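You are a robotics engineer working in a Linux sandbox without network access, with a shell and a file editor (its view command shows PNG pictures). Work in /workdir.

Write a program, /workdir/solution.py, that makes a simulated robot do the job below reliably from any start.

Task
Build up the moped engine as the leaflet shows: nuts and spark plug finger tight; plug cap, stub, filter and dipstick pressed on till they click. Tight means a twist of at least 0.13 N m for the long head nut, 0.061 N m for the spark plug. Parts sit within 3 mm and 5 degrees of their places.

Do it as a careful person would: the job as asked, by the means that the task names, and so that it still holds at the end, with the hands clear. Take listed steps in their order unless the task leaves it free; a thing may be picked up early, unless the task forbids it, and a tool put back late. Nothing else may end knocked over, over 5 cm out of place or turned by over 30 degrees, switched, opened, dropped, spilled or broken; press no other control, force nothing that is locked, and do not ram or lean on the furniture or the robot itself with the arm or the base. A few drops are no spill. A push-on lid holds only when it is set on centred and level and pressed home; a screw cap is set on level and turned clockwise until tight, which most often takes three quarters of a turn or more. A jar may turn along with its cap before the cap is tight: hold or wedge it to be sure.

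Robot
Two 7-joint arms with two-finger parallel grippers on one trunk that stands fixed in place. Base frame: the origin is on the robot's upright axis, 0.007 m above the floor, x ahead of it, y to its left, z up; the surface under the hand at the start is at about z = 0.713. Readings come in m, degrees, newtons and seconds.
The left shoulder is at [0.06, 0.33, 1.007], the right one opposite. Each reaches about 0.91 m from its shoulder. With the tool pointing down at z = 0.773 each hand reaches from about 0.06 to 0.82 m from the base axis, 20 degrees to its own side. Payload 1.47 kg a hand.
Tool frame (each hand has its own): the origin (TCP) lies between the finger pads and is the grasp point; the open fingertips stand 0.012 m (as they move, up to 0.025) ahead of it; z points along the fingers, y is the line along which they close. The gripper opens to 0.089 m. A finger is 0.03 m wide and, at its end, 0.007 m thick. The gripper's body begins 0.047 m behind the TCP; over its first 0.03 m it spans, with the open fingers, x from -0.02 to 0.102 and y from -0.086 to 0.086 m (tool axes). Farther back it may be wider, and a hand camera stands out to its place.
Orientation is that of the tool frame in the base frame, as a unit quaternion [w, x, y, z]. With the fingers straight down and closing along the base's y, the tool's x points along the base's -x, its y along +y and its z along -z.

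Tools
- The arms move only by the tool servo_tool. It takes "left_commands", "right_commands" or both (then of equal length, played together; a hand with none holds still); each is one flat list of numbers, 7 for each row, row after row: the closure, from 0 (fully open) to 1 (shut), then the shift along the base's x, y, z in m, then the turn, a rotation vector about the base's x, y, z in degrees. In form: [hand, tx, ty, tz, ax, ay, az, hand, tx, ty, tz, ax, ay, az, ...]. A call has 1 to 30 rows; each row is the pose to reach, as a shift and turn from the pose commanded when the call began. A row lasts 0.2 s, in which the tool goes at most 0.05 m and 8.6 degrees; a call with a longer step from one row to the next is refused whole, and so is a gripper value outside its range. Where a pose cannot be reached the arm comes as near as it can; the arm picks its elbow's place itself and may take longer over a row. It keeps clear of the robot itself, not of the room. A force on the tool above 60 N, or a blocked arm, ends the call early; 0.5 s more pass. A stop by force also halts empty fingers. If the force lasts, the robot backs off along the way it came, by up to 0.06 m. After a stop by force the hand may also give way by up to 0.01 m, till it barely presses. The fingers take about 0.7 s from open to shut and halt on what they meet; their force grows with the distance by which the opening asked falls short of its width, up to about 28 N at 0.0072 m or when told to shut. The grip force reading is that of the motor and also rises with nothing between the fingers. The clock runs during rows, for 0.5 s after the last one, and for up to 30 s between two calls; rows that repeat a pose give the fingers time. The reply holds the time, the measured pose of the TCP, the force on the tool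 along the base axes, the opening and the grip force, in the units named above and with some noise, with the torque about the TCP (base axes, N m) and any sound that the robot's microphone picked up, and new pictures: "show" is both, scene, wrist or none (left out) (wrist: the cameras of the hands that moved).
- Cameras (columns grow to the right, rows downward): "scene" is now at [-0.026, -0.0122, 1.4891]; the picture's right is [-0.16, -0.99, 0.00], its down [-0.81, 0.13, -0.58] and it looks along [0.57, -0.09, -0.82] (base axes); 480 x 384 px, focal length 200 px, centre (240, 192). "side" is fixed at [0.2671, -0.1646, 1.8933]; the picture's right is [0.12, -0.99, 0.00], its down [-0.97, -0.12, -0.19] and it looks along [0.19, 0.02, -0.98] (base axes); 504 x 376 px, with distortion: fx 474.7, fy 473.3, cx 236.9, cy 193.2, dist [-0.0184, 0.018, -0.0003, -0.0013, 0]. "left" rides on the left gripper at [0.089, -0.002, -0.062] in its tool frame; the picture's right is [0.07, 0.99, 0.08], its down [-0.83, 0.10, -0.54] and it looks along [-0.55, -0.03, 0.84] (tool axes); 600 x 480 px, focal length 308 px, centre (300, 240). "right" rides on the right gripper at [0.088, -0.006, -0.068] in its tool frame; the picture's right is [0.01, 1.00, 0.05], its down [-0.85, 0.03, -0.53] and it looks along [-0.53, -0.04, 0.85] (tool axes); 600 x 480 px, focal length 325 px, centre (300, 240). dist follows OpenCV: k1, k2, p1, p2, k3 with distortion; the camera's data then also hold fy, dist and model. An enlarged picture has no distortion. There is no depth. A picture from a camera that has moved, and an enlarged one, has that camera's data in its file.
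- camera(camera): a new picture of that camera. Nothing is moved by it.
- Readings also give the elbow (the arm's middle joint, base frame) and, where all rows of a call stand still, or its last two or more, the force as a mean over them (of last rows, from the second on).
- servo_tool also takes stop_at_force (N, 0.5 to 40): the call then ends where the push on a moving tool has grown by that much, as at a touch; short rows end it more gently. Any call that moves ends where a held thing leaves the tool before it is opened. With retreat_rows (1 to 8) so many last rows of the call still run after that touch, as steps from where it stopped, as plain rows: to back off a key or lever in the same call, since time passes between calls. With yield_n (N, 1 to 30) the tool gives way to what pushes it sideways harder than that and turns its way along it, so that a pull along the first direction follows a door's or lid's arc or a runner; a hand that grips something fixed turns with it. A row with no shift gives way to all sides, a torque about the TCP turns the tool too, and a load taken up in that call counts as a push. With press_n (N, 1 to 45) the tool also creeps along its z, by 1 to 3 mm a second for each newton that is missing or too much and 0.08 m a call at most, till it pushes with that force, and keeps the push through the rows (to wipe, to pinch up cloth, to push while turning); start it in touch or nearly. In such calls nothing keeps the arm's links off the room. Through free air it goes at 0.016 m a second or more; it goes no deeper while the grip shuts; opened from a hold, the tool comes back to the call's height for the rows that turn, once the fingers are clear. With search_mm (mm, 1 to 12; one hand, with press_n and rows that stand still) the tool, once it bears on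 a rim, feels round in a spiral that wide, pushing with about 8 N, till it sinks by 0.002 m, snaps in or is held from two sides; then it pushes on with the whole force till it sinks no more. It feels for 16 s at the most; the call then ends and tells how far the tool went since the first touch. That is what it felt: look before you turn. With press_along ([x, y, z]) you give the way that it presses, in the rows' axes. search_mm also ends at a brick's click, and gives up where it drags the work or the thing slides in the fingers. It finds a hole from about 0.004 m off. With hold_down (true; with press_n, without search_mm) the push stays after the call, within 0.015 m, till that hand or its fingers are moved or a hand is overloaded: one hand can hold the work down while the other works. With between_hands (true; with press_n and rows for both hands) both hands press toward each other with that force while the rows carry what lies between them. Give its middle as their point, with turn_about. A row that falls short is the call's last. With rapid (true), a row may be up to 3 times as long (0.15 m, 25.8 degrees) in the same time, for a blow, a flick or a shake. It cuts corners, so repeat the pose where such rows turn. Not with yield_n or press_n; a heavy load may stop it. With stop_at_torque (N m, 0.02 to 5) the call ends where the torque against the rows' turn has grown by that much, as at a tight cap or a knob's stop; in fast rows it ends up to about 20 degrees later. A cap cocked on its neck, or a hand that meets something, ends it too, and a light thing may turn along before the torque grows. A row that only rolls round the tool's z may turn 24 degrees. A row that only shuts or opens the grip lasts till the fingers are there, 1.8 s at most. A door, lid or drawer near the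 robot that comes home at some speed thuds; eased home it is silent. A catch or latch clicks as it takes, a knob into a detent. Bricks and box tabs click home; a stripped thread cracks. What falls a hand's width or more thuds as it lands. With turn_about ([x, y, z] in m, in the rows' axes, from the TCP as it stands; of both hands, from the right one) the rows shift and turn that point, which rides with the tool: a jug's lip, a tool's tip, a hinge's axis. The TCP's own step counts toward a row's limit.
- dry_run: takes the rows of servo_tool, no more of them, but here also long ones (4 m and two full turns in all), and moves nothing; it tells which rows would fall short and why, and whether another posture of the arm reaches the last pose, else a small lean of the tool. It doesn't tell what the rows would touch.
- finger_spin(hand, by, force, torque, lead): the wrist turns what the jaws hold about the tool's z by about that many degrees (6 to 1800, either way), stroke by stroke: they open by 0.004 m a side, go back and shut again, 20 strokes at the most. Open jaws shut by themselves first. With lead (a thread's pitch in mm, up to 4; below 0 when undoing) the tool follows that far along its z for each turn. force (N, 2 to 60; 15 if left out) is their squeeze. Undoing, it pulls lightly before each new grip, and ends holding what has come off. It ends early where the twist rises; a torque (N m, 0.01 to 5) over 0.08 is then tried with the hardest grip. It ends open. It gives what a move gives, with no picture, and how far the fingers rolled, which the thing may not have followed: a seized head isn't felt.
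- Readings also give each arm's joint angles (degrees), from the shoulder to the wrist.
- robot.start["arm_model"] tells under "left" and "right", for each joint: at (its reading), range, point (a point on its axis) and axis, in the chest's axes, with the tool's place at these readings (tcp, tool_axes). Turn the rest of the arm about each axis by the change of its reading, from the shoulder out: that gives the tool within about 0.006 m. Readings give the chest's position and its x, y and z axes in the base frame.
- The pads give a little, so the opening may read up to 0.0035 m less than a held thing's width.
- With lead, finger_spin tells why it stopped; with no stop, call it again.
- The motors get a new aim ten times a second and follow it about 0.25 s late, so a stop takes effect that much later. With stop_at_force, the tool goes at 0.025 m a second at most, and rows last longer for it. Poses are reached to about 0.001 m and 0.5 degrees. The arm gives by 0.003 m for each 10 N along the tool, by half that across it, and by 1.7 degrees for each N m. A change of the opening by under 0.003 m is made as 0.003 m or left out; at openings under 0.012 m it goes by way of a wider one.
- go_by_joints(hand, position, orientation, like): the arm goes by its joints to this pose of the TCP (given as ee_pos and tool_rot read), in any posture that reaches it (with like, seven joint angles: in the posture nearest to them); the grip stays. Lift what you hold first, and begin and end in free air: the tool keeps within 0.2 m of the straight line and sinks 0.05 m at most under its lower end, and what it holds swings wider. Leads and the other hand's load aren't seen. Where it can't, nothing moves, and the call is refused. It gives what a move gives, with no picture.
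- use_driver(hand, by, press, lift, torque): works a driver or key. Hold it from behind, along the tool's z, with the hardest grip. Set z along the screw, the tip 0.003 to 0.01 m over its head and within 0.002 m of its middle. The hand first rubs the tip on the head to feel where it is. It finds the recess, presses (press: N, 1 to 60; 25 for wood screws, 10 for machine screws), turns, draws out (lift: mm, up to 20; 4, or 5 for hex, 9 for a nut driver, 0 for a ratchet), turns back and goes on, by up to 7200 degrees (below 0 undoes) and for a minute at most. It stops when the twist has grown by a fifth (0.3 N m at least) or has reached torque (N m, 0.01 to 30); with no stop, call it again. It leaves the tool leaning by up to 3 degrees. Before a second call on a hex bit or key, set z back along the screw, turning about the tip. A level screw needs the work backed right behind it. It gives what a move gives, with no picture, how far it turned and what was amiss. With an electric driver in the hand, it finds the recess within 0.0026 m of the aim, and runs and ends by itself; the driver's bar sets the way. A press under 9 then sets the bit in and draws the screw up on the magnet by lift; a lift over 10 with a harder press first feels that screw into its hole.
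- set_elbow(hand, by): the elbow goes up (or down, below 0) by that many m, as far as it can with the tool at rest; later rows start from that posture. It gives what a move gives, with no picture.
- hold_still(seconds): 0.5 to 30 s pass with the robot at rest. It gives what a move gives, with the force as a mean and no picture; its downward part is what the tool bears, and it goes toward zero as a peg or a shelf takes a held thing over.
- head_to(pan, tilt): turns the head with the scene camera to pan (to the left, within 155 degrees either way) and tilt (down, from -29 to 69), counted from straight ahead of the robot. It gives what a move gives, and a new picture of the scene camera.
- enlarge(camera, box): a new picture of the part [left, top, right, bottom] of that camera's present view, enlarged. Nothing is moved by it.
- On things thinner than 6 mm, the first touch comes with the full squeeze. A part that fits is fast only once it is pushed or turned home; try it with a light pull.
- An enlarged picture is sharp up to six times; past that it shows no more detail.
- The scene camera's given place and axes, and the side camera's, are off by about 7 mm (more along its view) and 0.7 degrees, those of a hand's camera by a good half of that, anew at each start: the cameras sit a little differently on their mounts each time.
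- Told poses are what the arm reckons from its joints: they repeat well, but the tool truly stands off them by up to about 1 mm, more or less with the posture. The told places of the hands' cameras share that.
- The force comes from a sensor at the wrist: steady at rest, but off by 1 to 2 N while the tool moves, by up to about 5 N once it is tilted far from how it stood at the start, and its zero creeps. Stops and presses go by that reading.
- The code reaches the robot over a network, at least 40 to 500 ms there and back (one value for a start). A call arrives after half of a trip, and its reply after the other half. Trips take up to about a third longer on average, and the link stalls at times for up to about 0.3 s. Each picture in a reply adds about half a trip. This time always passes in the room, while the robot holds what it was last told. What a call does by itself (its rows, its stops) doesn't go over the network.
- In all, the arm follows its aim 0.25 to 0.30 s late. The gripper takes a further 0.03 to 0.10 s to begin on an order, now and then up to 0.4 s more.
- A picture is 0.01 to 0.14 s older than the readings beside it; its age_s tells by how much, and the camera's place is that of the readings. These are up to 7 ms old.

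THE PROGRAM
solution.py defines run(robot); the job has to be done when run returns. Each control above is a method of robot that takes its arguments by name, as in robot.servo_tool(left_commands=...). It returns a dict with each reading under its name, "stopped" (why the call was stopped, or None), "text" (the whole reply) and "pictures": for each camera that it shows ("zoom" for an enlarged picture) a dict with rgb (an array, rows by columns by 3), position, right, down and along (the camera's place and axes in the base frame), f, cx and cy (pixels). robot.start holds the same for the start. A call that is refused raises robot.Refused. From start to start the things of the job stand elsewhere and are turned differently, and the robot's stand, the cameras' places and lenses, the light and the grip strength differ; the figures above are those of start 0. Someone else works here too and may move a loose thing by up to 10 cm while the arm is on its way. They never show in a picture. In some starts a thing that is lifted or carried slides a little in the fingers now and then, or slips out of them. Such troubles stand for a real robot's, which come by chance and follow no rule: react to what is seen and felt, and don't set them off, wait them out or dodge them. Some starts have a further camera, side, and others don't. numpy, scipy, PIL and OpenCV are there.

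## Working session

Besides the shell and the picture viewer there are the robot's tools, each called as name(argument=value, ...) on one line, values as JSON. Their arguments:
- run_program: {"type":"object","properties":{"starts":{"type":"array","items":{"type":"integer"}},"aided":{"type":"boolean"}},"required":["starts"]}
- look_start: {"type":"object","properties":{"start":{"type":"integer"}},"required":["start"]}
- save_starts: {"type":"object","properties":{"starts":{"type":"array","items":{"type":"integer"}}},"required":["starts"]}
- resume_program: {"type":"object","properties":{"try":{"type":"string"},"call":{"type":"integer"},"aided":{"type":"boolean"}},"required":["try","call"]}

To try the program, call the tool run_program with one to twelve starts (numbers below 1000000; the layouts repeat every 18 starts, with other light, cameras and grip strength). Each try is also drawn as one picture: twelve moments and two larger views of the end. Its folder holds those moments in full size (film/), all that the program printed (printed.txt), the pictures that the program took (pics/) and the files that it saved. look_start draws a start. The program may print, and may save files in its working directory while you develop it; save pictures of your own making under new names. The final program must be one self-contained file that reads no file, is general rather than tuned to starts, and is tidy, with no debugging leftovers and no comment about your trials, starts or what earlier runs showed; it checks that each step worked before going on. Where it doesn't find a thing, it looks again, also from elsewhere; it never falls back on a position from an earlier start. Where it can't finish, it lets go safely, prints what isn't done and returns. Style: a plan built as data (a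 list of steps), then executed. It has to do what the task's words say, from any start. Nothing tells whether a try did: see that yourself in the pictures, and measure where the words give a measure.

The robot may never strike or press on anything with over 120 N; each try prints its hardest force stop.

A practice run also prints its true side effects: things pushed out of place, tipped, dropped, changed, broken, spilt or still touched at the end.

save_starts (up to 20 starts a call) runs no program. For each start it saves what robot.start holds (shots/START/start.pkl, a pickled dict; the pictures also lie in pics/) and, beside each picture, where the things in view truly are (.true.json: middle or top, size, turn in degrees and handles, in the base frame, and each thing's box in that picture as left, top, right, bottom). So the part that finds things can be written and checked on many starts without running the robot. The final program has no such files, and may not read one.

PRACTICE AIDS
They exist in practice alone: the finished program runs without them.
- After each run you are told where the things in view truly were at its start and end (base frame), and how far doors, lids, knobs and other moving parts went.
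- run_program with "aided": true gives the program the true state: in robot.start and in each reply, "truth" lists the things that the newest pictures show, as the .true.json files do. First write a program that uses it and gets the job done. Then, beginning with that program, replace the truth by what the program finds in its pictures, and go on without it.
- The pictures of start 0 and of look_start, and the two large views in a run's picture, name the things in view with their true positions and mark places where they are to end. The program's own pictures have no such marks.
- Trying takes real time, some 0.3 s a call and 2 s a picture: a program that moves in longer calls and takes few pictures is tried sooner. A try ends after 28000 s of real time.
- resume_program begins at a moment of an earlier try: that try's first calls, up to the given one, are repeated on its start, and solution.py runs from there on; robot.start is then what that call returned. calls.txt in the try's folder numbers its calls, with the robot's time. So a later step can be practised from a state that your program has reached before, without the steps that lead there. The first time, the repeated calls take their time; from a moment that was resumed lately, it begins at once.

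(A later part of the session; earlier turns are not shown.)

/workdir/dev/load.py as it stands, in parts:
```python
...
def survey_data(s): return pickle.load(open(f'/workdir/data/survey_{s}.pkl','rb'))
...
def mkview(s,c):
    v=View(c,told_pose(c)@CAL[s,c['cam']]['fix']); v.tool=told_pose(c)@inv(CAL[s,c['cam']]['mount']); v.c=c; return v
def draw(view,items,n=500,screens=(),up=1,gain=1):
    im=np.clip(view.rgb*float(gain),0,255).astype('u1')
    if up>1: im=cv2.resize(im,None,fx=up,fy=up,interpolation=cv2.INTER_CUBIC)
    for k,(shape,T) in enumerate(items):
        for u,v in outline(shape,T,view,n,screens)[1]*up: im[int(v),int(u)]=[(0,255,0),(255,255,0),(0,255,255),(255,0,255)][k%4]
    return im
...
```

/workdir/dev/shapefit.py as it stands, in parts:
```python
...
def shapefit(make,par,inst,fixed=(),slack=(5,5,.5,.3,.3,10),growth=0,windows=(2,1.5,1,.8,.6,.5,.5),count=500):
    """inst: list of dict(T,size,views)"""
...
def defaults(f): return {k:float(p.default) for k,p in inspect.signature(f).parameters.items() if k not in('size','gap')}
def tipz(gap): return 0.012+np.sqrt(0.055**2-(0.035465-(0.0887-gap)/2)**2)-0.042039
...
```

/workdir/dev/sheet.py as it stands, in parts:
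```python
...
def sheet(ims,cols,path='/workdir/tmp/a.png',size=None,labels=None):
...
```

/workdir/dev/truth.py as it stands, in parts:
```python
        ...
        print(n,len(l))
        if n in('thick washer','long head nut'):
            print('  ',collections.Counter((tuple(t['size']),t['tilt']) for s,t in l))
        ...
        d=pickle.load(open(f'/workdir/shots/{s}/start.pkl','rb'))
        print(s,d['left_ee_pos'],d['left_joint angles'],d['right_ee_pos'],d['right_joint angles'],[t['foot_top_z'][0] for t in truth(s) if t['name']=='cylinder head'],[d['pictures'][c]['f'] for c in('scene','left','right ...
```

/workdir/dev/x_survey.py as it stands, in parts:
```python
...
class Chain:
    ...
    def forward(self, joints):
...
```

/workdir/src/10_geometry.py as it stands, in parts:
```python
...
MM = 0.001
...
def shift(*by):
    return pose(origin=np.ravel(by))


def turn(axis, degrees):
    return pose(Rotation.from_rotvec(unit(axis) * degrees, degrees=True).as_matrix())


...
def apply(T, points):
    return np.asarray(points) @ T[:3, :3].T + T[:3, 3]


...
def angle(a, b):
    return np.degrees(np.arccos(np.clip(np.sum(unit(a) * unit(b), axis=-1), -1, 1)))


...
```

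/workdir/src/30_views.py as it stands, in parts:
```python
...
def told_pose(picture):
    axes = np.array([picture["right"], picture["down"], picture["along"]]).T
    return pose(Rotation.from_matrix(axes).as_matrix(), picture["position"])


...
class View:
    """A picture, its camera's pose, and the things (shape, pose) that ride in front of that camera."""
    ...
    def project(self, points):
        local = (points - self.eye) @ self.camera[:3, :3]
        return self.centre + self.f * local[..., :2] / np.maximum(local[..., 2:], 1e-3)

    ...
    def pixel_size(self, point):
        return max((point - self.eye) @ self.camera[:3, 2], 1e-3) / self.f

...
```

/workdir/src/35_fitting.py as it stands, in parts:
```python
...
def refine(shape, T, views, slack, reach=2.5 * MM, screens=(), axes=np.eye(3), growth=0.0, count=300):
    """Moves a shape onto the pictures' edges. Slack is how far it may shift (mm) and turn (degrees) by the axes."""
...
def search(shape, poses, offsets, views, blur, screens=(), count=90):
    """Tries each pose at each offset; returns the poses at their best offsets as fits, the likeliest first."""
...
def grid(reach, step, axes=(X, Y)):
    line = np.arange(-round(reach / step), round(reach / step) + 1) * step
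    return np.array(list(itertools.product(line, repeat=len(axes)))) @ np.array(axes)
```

View /workdir/tmp/a.png

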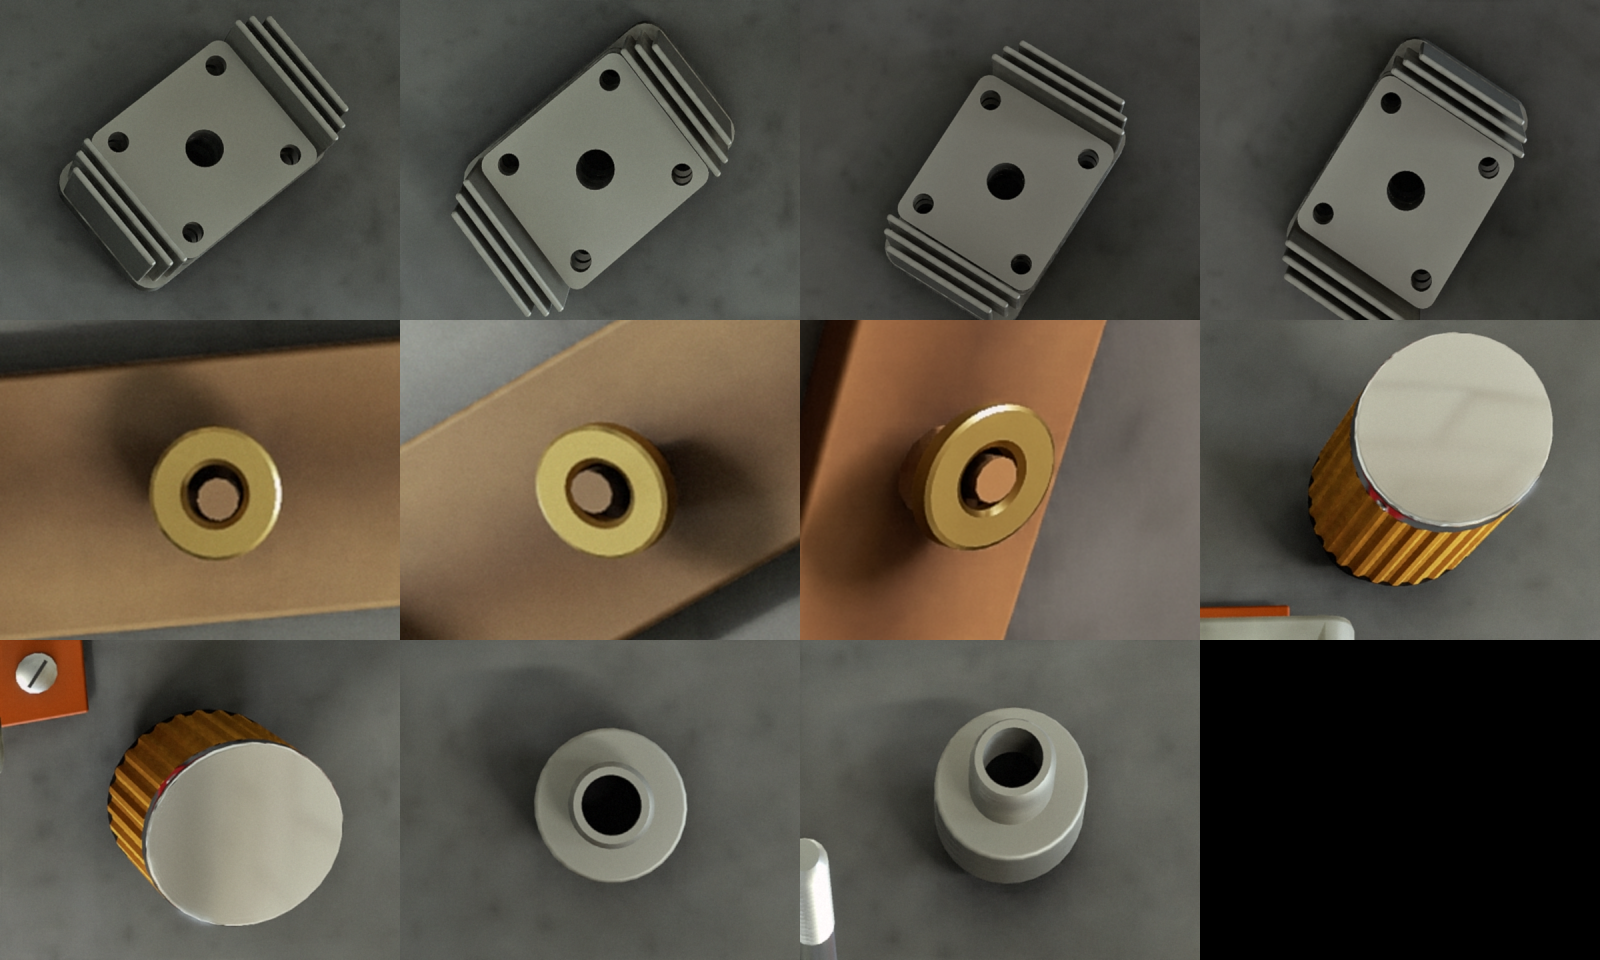

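```bash
cd /workdir && cat > dev/fitparts.py <<'E'
exec(open('/workdir/dev/shapefit.py').read())
def lying(r,mid,tilt=90,roll=0): return shift(0,0,r)@turn(Y,tilt)@turn(Z,roll)@shift(0,0,-mid)
K={'base gasket':(m_gasket,{},shift(0,0,16),180,('t','sx')),
'copper head gasket':(m_gasket,dict(l=64),shift(0,0,16),180,('t','sx')),
'finned cylinder barrel':(m_barrel,{},np.eye(4),180,('h',)),
'cylinder head':(m_head,dict(x1=36,x2=41.5,x3=47,w1=54,w2=50,w3=46),np.eye(4),180,('z1','z2','z3')),
'thick washer':(m_washer,{},shift(0,0,16),1,('h',)),
'long head nut':(m_nut,{},lying(6.5,13.25),360,('t',)),
'spark plug':(m_plug,{},lying(8.6,33,95),360,('t',)),
'spark plug cap':(m_cap,{},lying(10.2,22),360,('t',)),
'oil dipstick':(m_dip,{},lying(10.5,24.5),360,('t',)),
'intake stub':(m_stub,{},np.eye(4),1,('t','r0')),
'air filter':(m_filter,{},np.eye(4),1,('t','r0'))}
ims=[]; PAR={}
for name,(make,p,rest,sym,fixed) in K.items():
    if len(sys.argv)>1 and not any(a in name for a in sys.argv[1:]): continue
    par={**defaults(make),**p}; inst=[]
    for i in pickle.load(open('data/zoom_'+name.replace(' ','_')+'.pkl','rb'))[::3 if name in('thick washer','long head nut') else 1]:
        if len(i['L'])<2 or i['s']==28 or (name=='spark plug' and i['t']['tilt']==0): continue
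        V=[mkview(i['s'],c) for c in i['L']]; sh=make(size=i['size']*MM,**par); R=rest.copy(); R[:3,3]*=i['size']*MM
        c=[*i['t']['centre'][:2],i['z']]
        f=search(sh,[shift(c)@turn(Z,y)@R for y in range(0,sym,5)],grid(.003,.001),V,1*MM)[0]
        g=refine(sh,f.pose,V,(2,2,.7,1,1,5),1.5*MM)
        inst.append(dict(T=g.pose,size=i['size'],views=V,i=i,sc=g.score))
        for v in V: v.blurs={}; del v.__dict__['edges'],v.__dict__['tones']
    print(name,np.round([I['sc'] for I in inst],2))
    m=np.median([I['sc'] for I in inst]); inst=[I for I in inst if I['sc']>0.7*m]
    shapefit(make,par,inst,fixed,slack=(2,2,.3,.5,.5,5))
    print('  z',np.round([(apply(I['T'],make(size=I['size']*MM,**par).middle)[2]-I['i']['z'])/I['size']*1000 for I in inst],1),'tilt',np.round([angle(I['T'][:3,2],Z) for I in inst],1)[:8])
    for I in inst[:1]+inst[-1:]:
        im=draw(I['views'][1],[(make(size=I['size']*MM,**par),I['T'])],1500); ims.append(im[140:340,175:425] if name in('thick washer','long head nut') else im[60:420,75:525])
    PAR[name]=par
sheet(ims[:12],4,size=(450,360)); 
if len(ims)>12: sheet(ims[12:],4,size=(450,360),path='tmp/b.png')
E
time python dev/fitparts.py
```

```text
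base gasket [0.83 0.86 0.81 0.94 0.87 0.79 0.78 0.82 0.89 0.67 0.69 0.65 0.86 0.85 0.8 ]
{'l': 68.32, 'w': 58.23, 'c': 5.34, 't': 1.5, 'sx': 24.0, 'sy': 22.03, 'hr': 3.98, 'br': 20.04}
  z [15.6 19.2 19.3 17.7 16.  15.6 16.3 17.  18.3 15.5 18.9 15.9 15.3 17.7 14. ] tilt [0.5 0.4 2.9 0.1 0.4 0.1 0.2 0. ]
copper head gasket [0.8  0.8  0.79 0.93 0.87 0.82 0.75 0.81 0.91 0.69 0.81 0.78 0.86 0.89 0.88]
{'l': 64.23, 'w': 58.2, 'c': 5.39, 't': 1.5, 'sx': 24.0, 'sy': 22.02, 'hr': 4.01, 'br': 20.08}
  z [15.2 16.5 16.4 17.7 18.2 15.1 16.1 17.4 18.3 15.8 18.2 15.9 15.5 18.3 16.3] tilt [0.1 0.4 0.3 0.1 0.2 0.  0.3 0. ]
finned cylinder barrel [0.4  0.42 0.45 0.51 0.42 0.52 0.42 0.41 0.48 0.58 0.42 0.42 0.51 0.56]
{'l': 62.39, 'w': 60.28, 'c': 5.42, 'h': 66.0, 'sx': 24.02, 'sy': 22.0, 'hr': 3.9, 'br': 19.59, 'fl': 96.49, 'fw': 60.35, 'fc': 11.59, 'fz': 62.85}
  z [33.  32.6 31.9 33.4 33.3 33.3 32.8 33.2 32.8 33.2 33.4 33.  34.3 33.3] tilt [0.1 0.5 0.5 0.2 1.2 0.3 0.6 0.5]
cylinder head [0.49 0.45 0.47 0.55 0.51 0.51 0.46 0.45 0.58 0.45 0.39]
{'l': 66.16, 'w': 60.23, 'c': 5.97, 'h': 21.06, 'sx': 24.01, 'sy': 22.0, 'hr': 3.71, 'br': 7.0, 'fl': 95.67, 'fw': 60.23, 'fc': 10.15, 'f0': 5.06, 'f1': 5.1, 'x1': 36.51, 'x2': 41.53, 'x3': 46.53, 'w1': 54.73, 'w2': 50.91, 'w3': 45.41, 'z1': 32.0, 'z2': 32.0, 'z3': 32.0, 'ft': 2.35}
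  z [15.9 14.5 14.8 16.3 15.8 16.6 18.  15.8 15.5 16.4 15.1] tilt [0.4 0.9 0.9 0.3 0.2 0.2 0.6 0.3]
thick washer [0.85 0.78 0.7  0.79 0.77 0.87 0.88 0.76 0.69 0.72 0.81 0.85 0.83 0.87 0.76 0.69 0.73 0.83 0.75 0.79 0.93]
{'r': 7.56, 'h': 4.0, 'hr': 4.1}
  z [17.2 17.5 18.3 17.1 18.4 18.9 18.5 18.4 17.4 16.9 16.5 17.8 18.3 18.2 19.  19.1 18.  17.  18.5 18.3 19.9] tilt [1.5 1.4 2.4 1.  0.  2.6 2.4 1.2]
long head nut [0.55 0.61 0.59 0.33 0.63 0.59 0.7  0.45 0.46 0.52 0.57 0.52 0.63 0.57 0.48 0.47 0.39 0.54 0.63 0.66 0.62]
{'r': 7.57, 'h': 22.12, 'dr': 6.15, 'dh': 23.9, 'tr': 3.47, 't': 26.5, 'hr': 3.27}
  z [6.2 5.  7.4 7.1 6.8 7.2 6.6 5.9 5.1 5.6 6.3 6.8 7.  5.4 7.8 5.7 6.9 6.3 6.3] tilt [89.8 89.8 90.1 89.5 89.3 89.3 90.  88.3]
spark plug [0.33 0.47 0.46 0.47 0.42 0.41 0.43 0.47 0.46 0.38 0.37]
{'br': 2.17, 'tr': 6.52, 'th': 12.88, 'cr': 9.54, 'ch': 15.89, 'xr': 10.83, 'xh': 23.99, 'ir': 5.97, 'ih': 58.98, 'er': 2.63, 't': 66.0}
  z [9.2 8.9 8.5 9.5 9.3 8.7 7.6 8.7 8.9 9.6 9.6] tilt [94.1 95.5 94.4 95.3 95.  95.2 94.4 95.2]
spark plug cap [0.94 0.65 0.87 0.82 0.81 0.93 0.88 0.74 0.59 0.88 0.9  0.85 0.73 0.85 0.89 0.79]
{'r': 10.24, 'h': 29.81, 'nr': 7.54, 'nh': 34.0, 'n2': 41.72, 'tr': 5.95, 't': 44.0, 'hr': 8.03}
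  z [ 9.7  9.6 10.1  9.7 10.7 10.6  9.3 10.4 10.4 10.8 10.6 10.8  9.3  9.8  9.9] tilt [90.2 90.2 89.4 89.7 89.7 89.7 89.9 89.5]
oil dipstick [0.77 0.73]
{'r0': 2.37, 'r': 3.48, 'h': 18.58, 'r2': 4.79, 'h2': 21.86, 'kh': 29.95, 'kr': 10.73, 'k2': 47.25, 'tr': 9.05, 't': 49.0}
  z [11.   9.5] tilt [90.  90.4]
intake stub [0.61 0.64 0.6  0.77 0.78 0.75 0.65 0.66 0.72 0.74 0.72 0.36]
{'r0': 11.5, 'h0': 9.64, 'r': 17.94, 'h': 19.46, 'r2': 9.91, 'h2': 24.0, 'r3': 8.82, 't': 29.0, 'hr': 6.9}
  z [14.9 15.  14.8 14.9 14.7 15.  13.2 14.3 14.3 15.3 16.1] tilt [0.2 0.4 0.5 0.3 0.4 0.7 0.3 0.1]
air filter [0.61 0.69 0.7  0.54 0.7  0.63 0.69 0.61 0.58 0.77 0.68 0.63 0.6  0.65 0.58 0.64]
{'r0': 14.0, 'h0': 15.44, 'r': 21.92, 'h': 44.69, 'r2': 21.79, 't': 46.0}
  z [22.2 22.  22.1 22.9 22.4 21.6 22.2 21.1 21.8 22.4 23.4 23.9 23.4 21.5 22.3 22.9] tilt [0.4 0.1 0.3 0.2 0.6 1.2 0.2 0.4]
real	0m39.760s
user	0m39.335s
sys	0m0.416s
```

View /workdir/tmp/a.png

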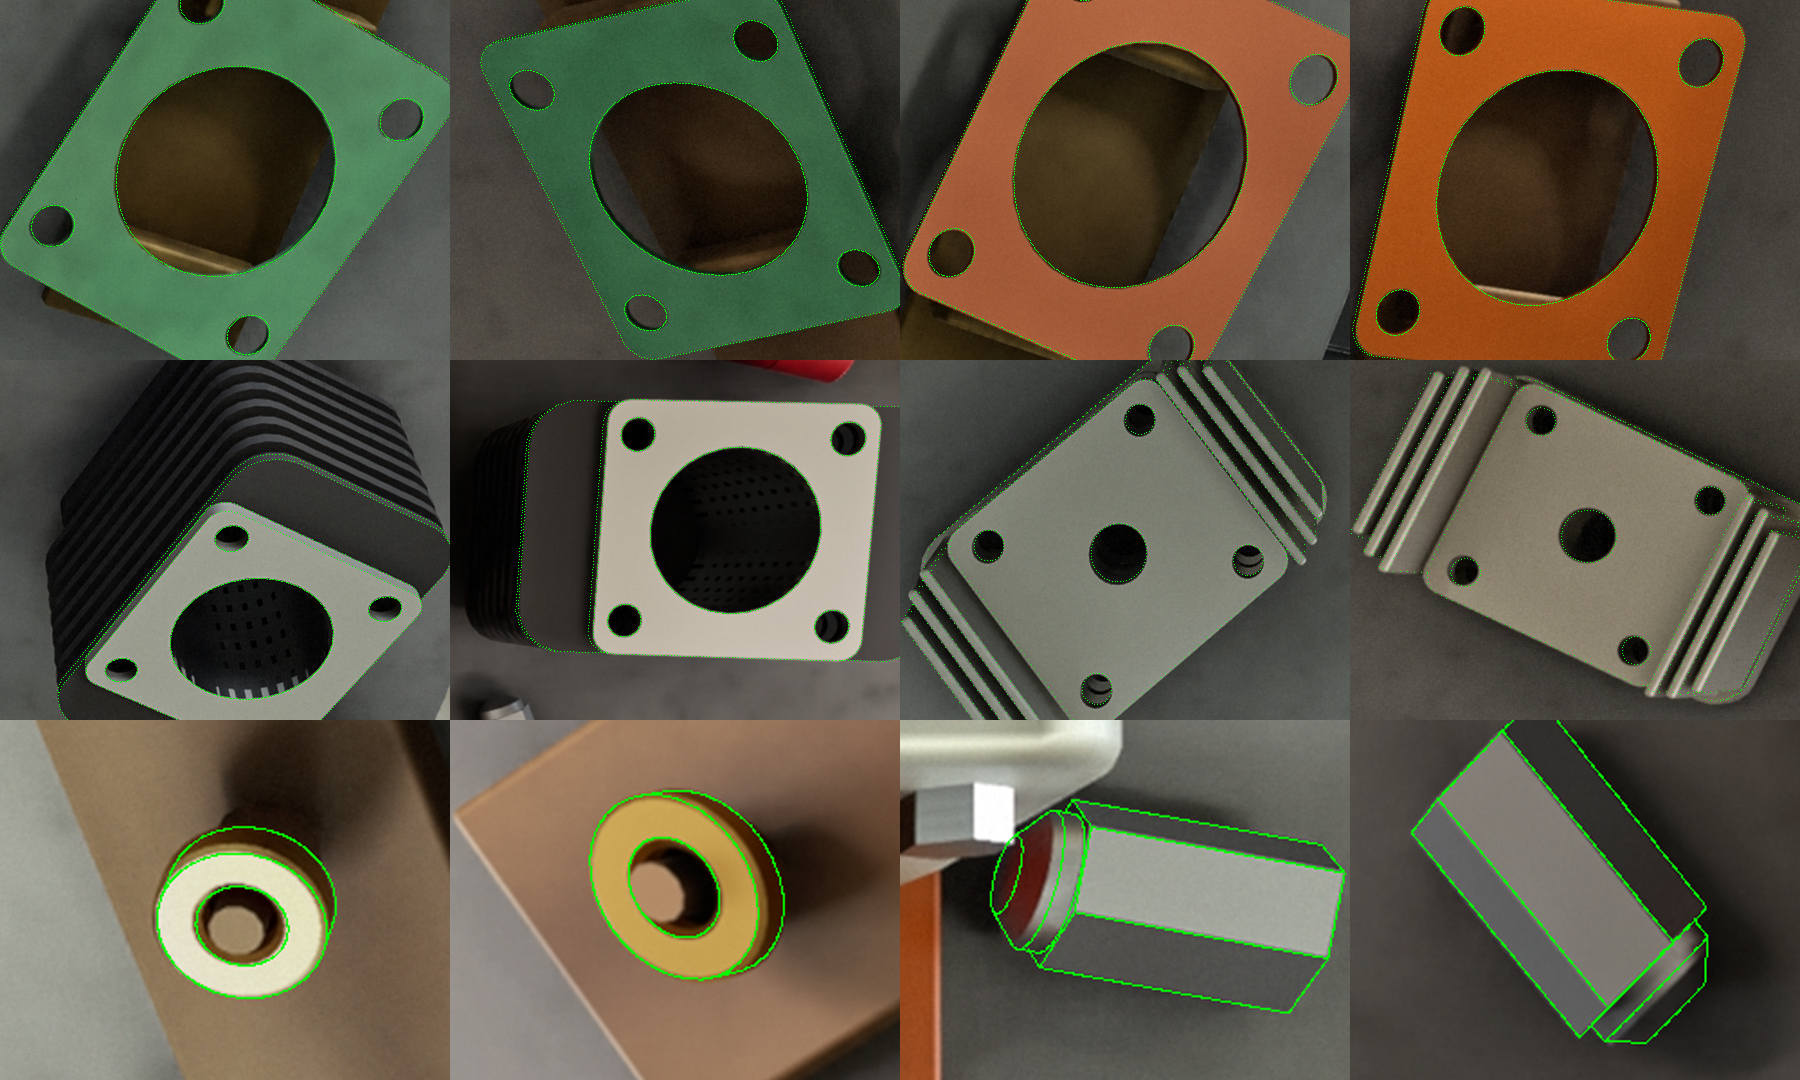

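View /workdir/tmp/b.png

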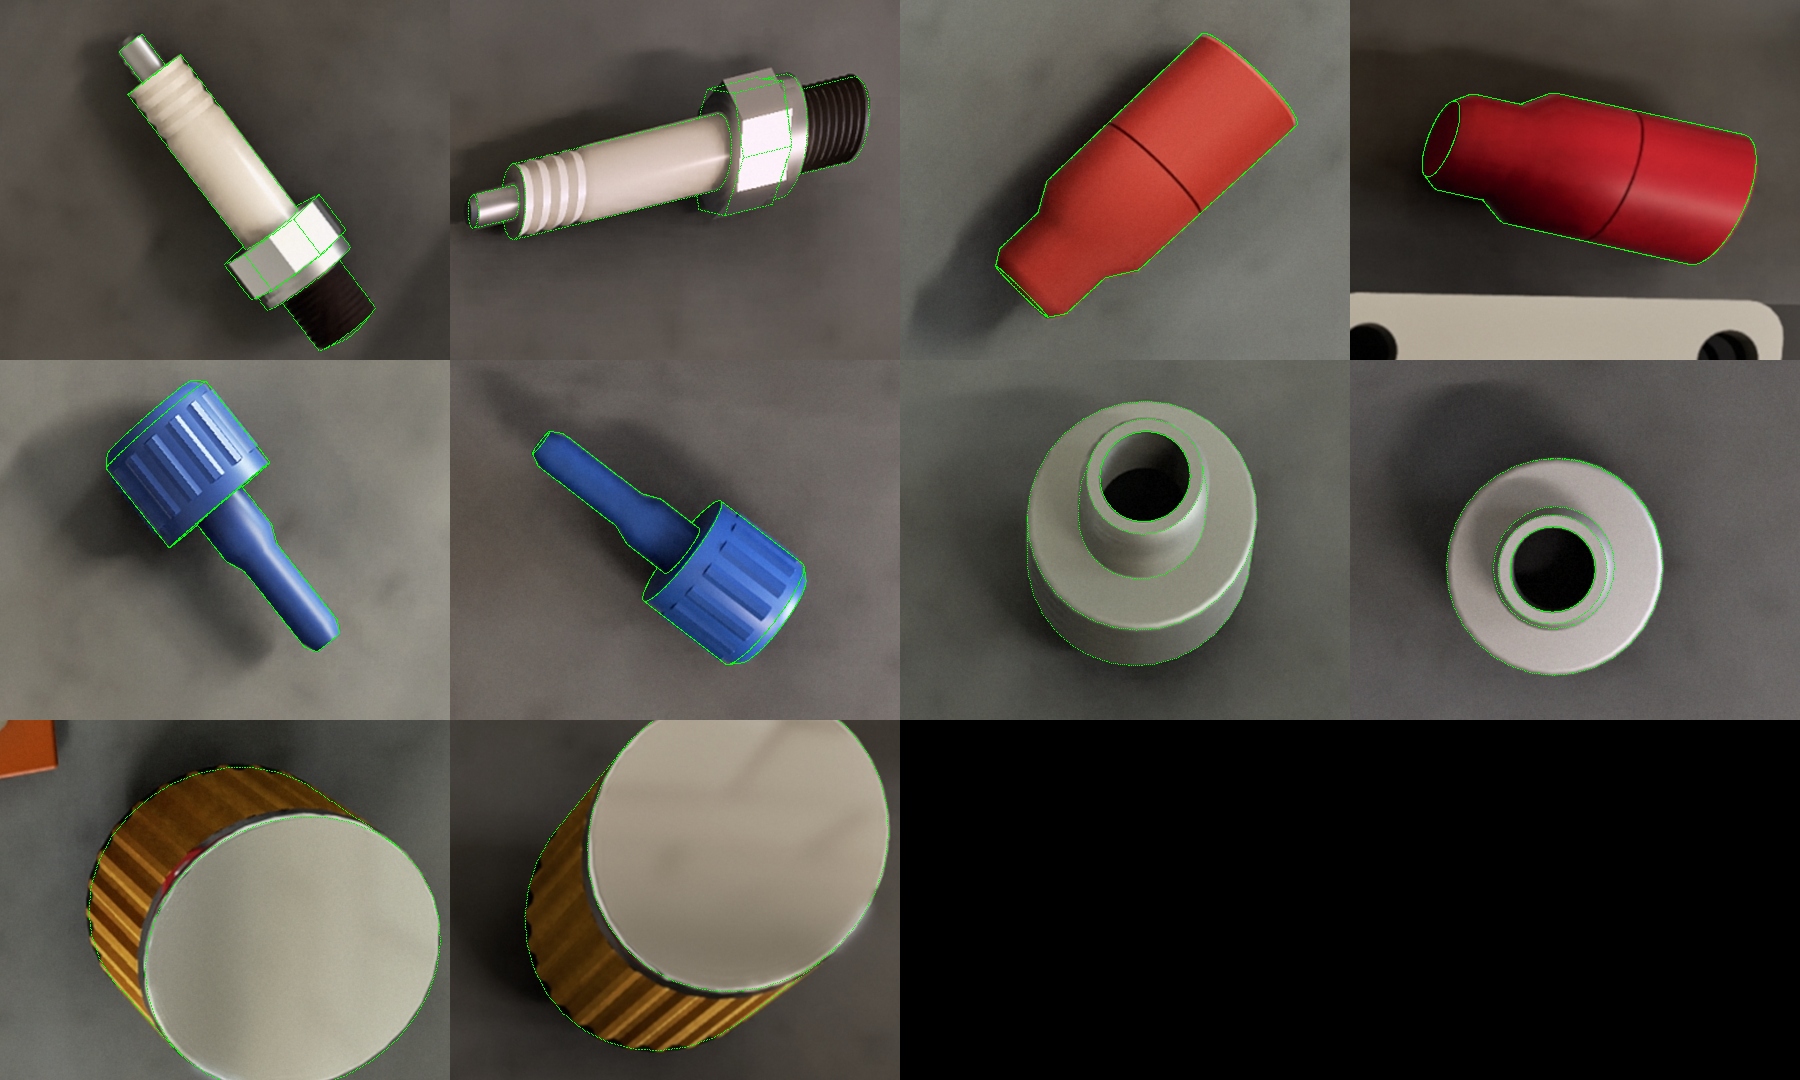

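```bash
cd /workdir && cat > /tmp/a.py <<'E'
exec(open('/workdir/dev/shapefit.py').read())
exec(open('/workdir/dev/x_survey.py').read())
def boxes(gap):
    g=gap*500; t=tipz(gap)*1000
    F=[(-15,15,g,g+8,t-16,t),(-15,15,g,g+14,t-36,t-16),(-17,17,g,g+24,t-48,t-36),(-18,18,g,g+42,-100,t-48)]
    return F+[(a,b,-d,-c,e,f) for a,b,c,d,e,f in F]+[(-20,20,-52,52,-77,-47),(-38,38,-55,55,-150,-77),(70,105,-22,22,-90,-45),(-62,-38,-25,25,-150,-100)]
ims=[]
for s in(18,19,27,24):
    d=survey_data(s)
    for c in [c for c in d['log'] if c['tag']=='gripper'][:4 if s<20 else 0]:
        v=View(c,told_pose(c)); im=cv2.resize(v.rgb,None,fx=1,fy=1).copy()
        for a,b,cc,dd,e,f in boxes(0.0887):
            P=v.project(apply(c['T'],np.array(list(itertools.product((a,b),(cc,dd),(e,f))))*MM))
            cv2.polylines(im,[cv2.convexHull(P.astype('i4'))],True,(0,255,0),1)
        ims.append(im)
sheet(ims[:8],4)
E
time python /tmp/a.py
```

```text
real	0m0.589s
user	0m0.443s
sys	0m0.132s
```

View /workdir/tmp/a.png

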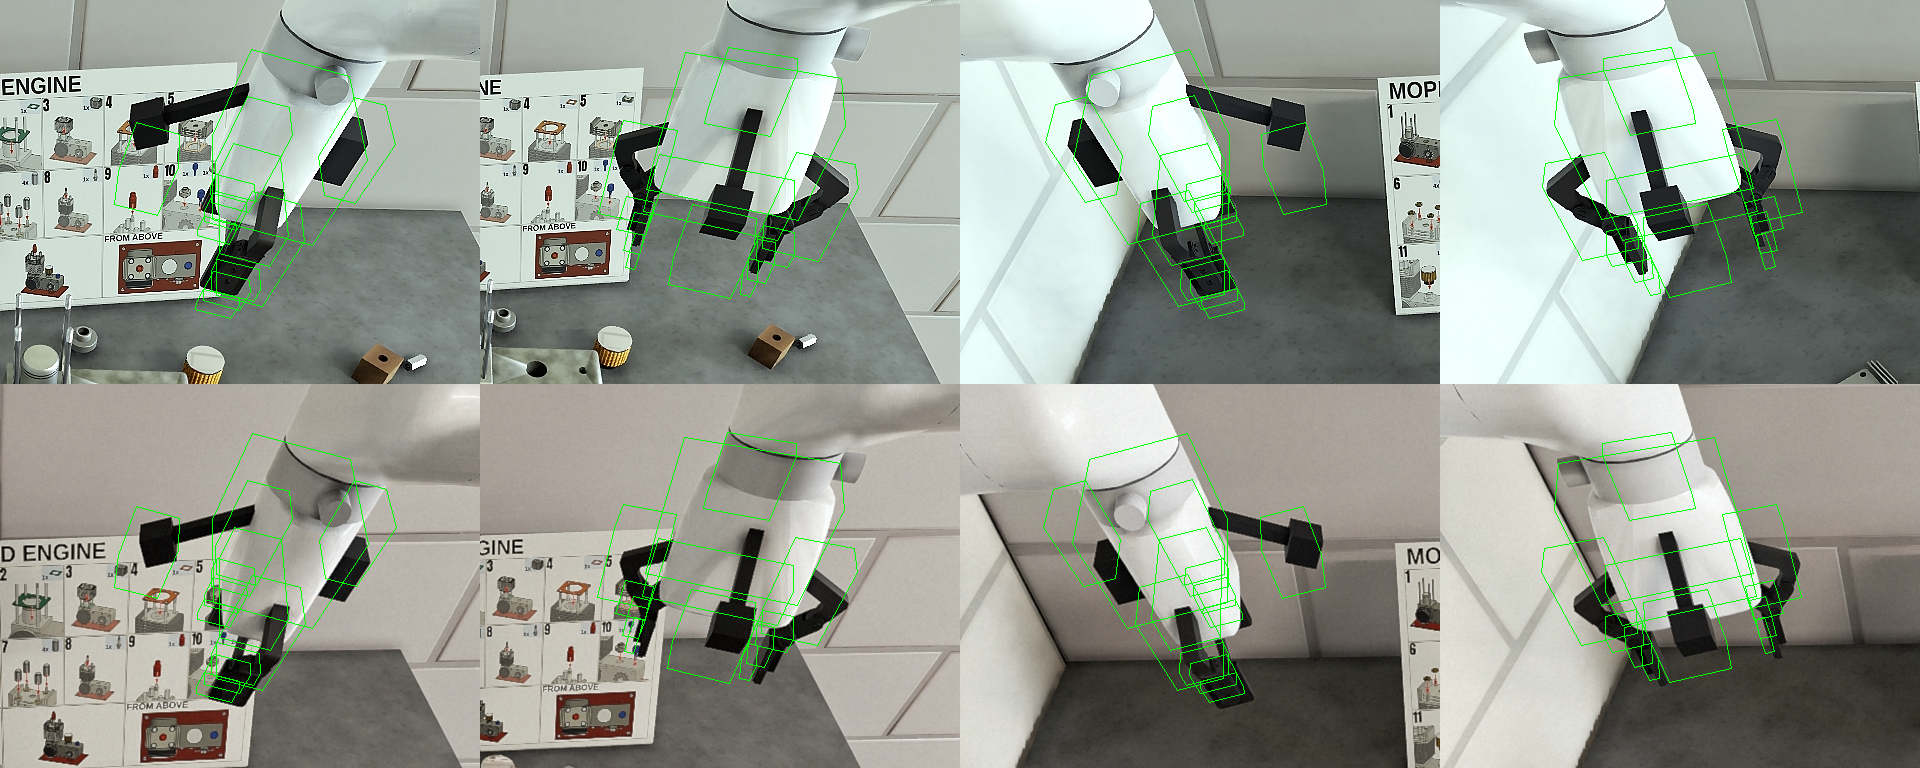

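```bash
cd /workdir && cat > /tmp/a.py <<'E'
exec(open('/workdir/dev/shapefit.py').read())
exec(open('/workdir/dev/x_survey.py').read())
def balls(k,q):
    T,P,A=k.forward(np.array([q])); P=P[0];A=A[0]
    # (joint point, along own axis, other axis idx, along other, r)
    L=[(P[0],65),(P[0]+.07*A[1],60),(P[0]-.07*A[2]+.06*A[1],60),(P[0]-.14*A[2]+.02*A[1],65),(P[0]-.22*A[2],58),(P[3],58),(P[3]+.06*A[3],58)]
    L+=[(P[4]+.32*A[4]+.06*A[3],55),(P[4]+.26*A[4]+.04*A[3],55),(P[4]+.2*A[4]+.015*A[3],55),(P[4]+.14*A[4],50),(P[4]+.07*A[4]+.03*A[5],55),(P[4]+.04*A[5],50),(P[4],50)]
    L+=[(apply(T[0],(0,0,-.24)),52),(apply(T[0],(0,0,-.18)),52)]
    return L
ims=[]
for s in(18,21,23,27,32,33):
    d=survey_data(s)['start']
    for cam in('side','scene'):
        if cam not in d['pictures'] or (cam=='scene' and s>21): continue
        c=d['pictures'][cam]; v=View(c,told_pose(c)); im=cv2.resize(v.rgb,None,fx=1.5,fy=1.5)
        for n in('left','right'):
            for p,r in balls(Chain(d,n),d[n+'_joint angles']):
                u=v.project(p[None])[0]*1.5
                if v.pixel_size(p)*v.f>.1: cv2.circle(im,(int(u[0]),int(u[1])),int(1.5*r*MM/v.pixel_size(p)),(255,0,0),1)
        ims.append(im)
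sheet(ims[:4],2)
E
time python /tmp/a.py
```

```text
real	0m0.651s
user	0m0.452s
sys	0m0.179s
```

View /workdir/tmp/a.png

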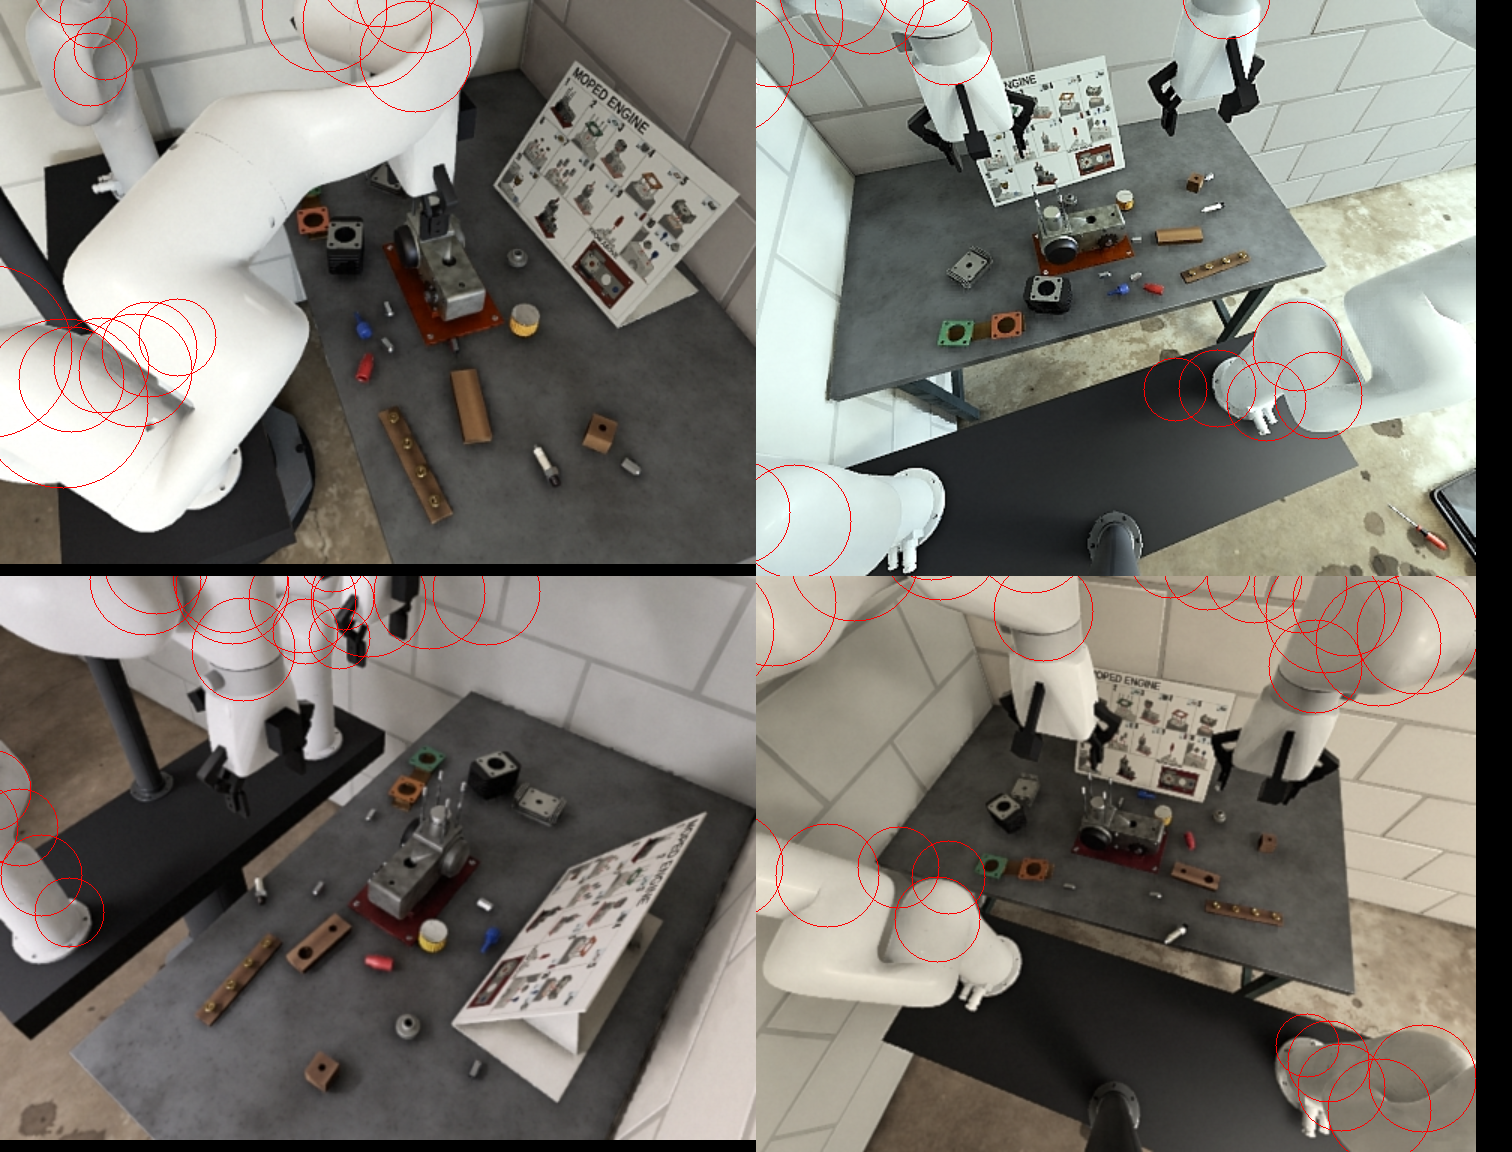

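```bash
cd /workdir && cat > /tmp/a.py <<'E'
exec(open('/workdir/dev/shapefit.py').read())
exec(open('/workdir/dev/x_survey.py').read())
def balls(k,q):
    T,P,A=k.forward(np.array([q])); P=P[0];A=A[0]*A[0][0][2]
    L=[(P[0],65),(P[0]+.07*A[1],60),(P[0]+.08*A[2]+.06*A[1],60),(P[0]+.16*A[2]+.015*A[1],62),(P[0]+.23*A[2],58),(P[3],58),(P[3]-.065*A[3],58)]
    L+=[(P[4]-.32*A[4]-.065*A[3],55),(P[4]-.26*A[4]-.04*A[3],55),(P[4]-.2*A[4]-.015*A[3],55),(P[4]-.14*A[4],50),(P[4]-.07*A[4]+.03*A[5],55),(P[4]+.04*A[5],50),(P[4],50)]
    L+=[(apply(T[0],(0,0,-.24)),52),(apply(T[0],(0,0,-.18)),52)]
    return L
ims=[]
for s,cam in[(18,'side'),(0,'side'),(1,'side'),(2,'side'),(5,'side'),(7,'side'),(8,'side'),(9,'side'),(10,'side'),(11,'side'),(12,'side'),(13,'side')]:
    d=pickle.load(open(f'shots/{s}/start.pkl','rb'))
    if cam in d['pictures']:
        c=d['pictures'][cam]; v=View(c,told_pose(c)); k=500/v.size[0]; im=cv2.resize(v.rgb,None,fx=k,fy=k)
        for n in('left','right'):
            for p,r in balls(Chain(d,n),d[n+'_joint angles']):
                u=v.project(p[None])[0]*k
                if v.pixel_size(p)*v.f>.1: cv2.circle(im,(int(u[0]),int(u[1])),int(k*r*MM/v.pixel_size(p)),(255,0,0),1)
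        ims.append(im)
sheet(ims[:9],3)
E
time python /tmp/a.py
```

```text
real	0m0.506s
user	0m0.411s
sys	0m0.068s
```

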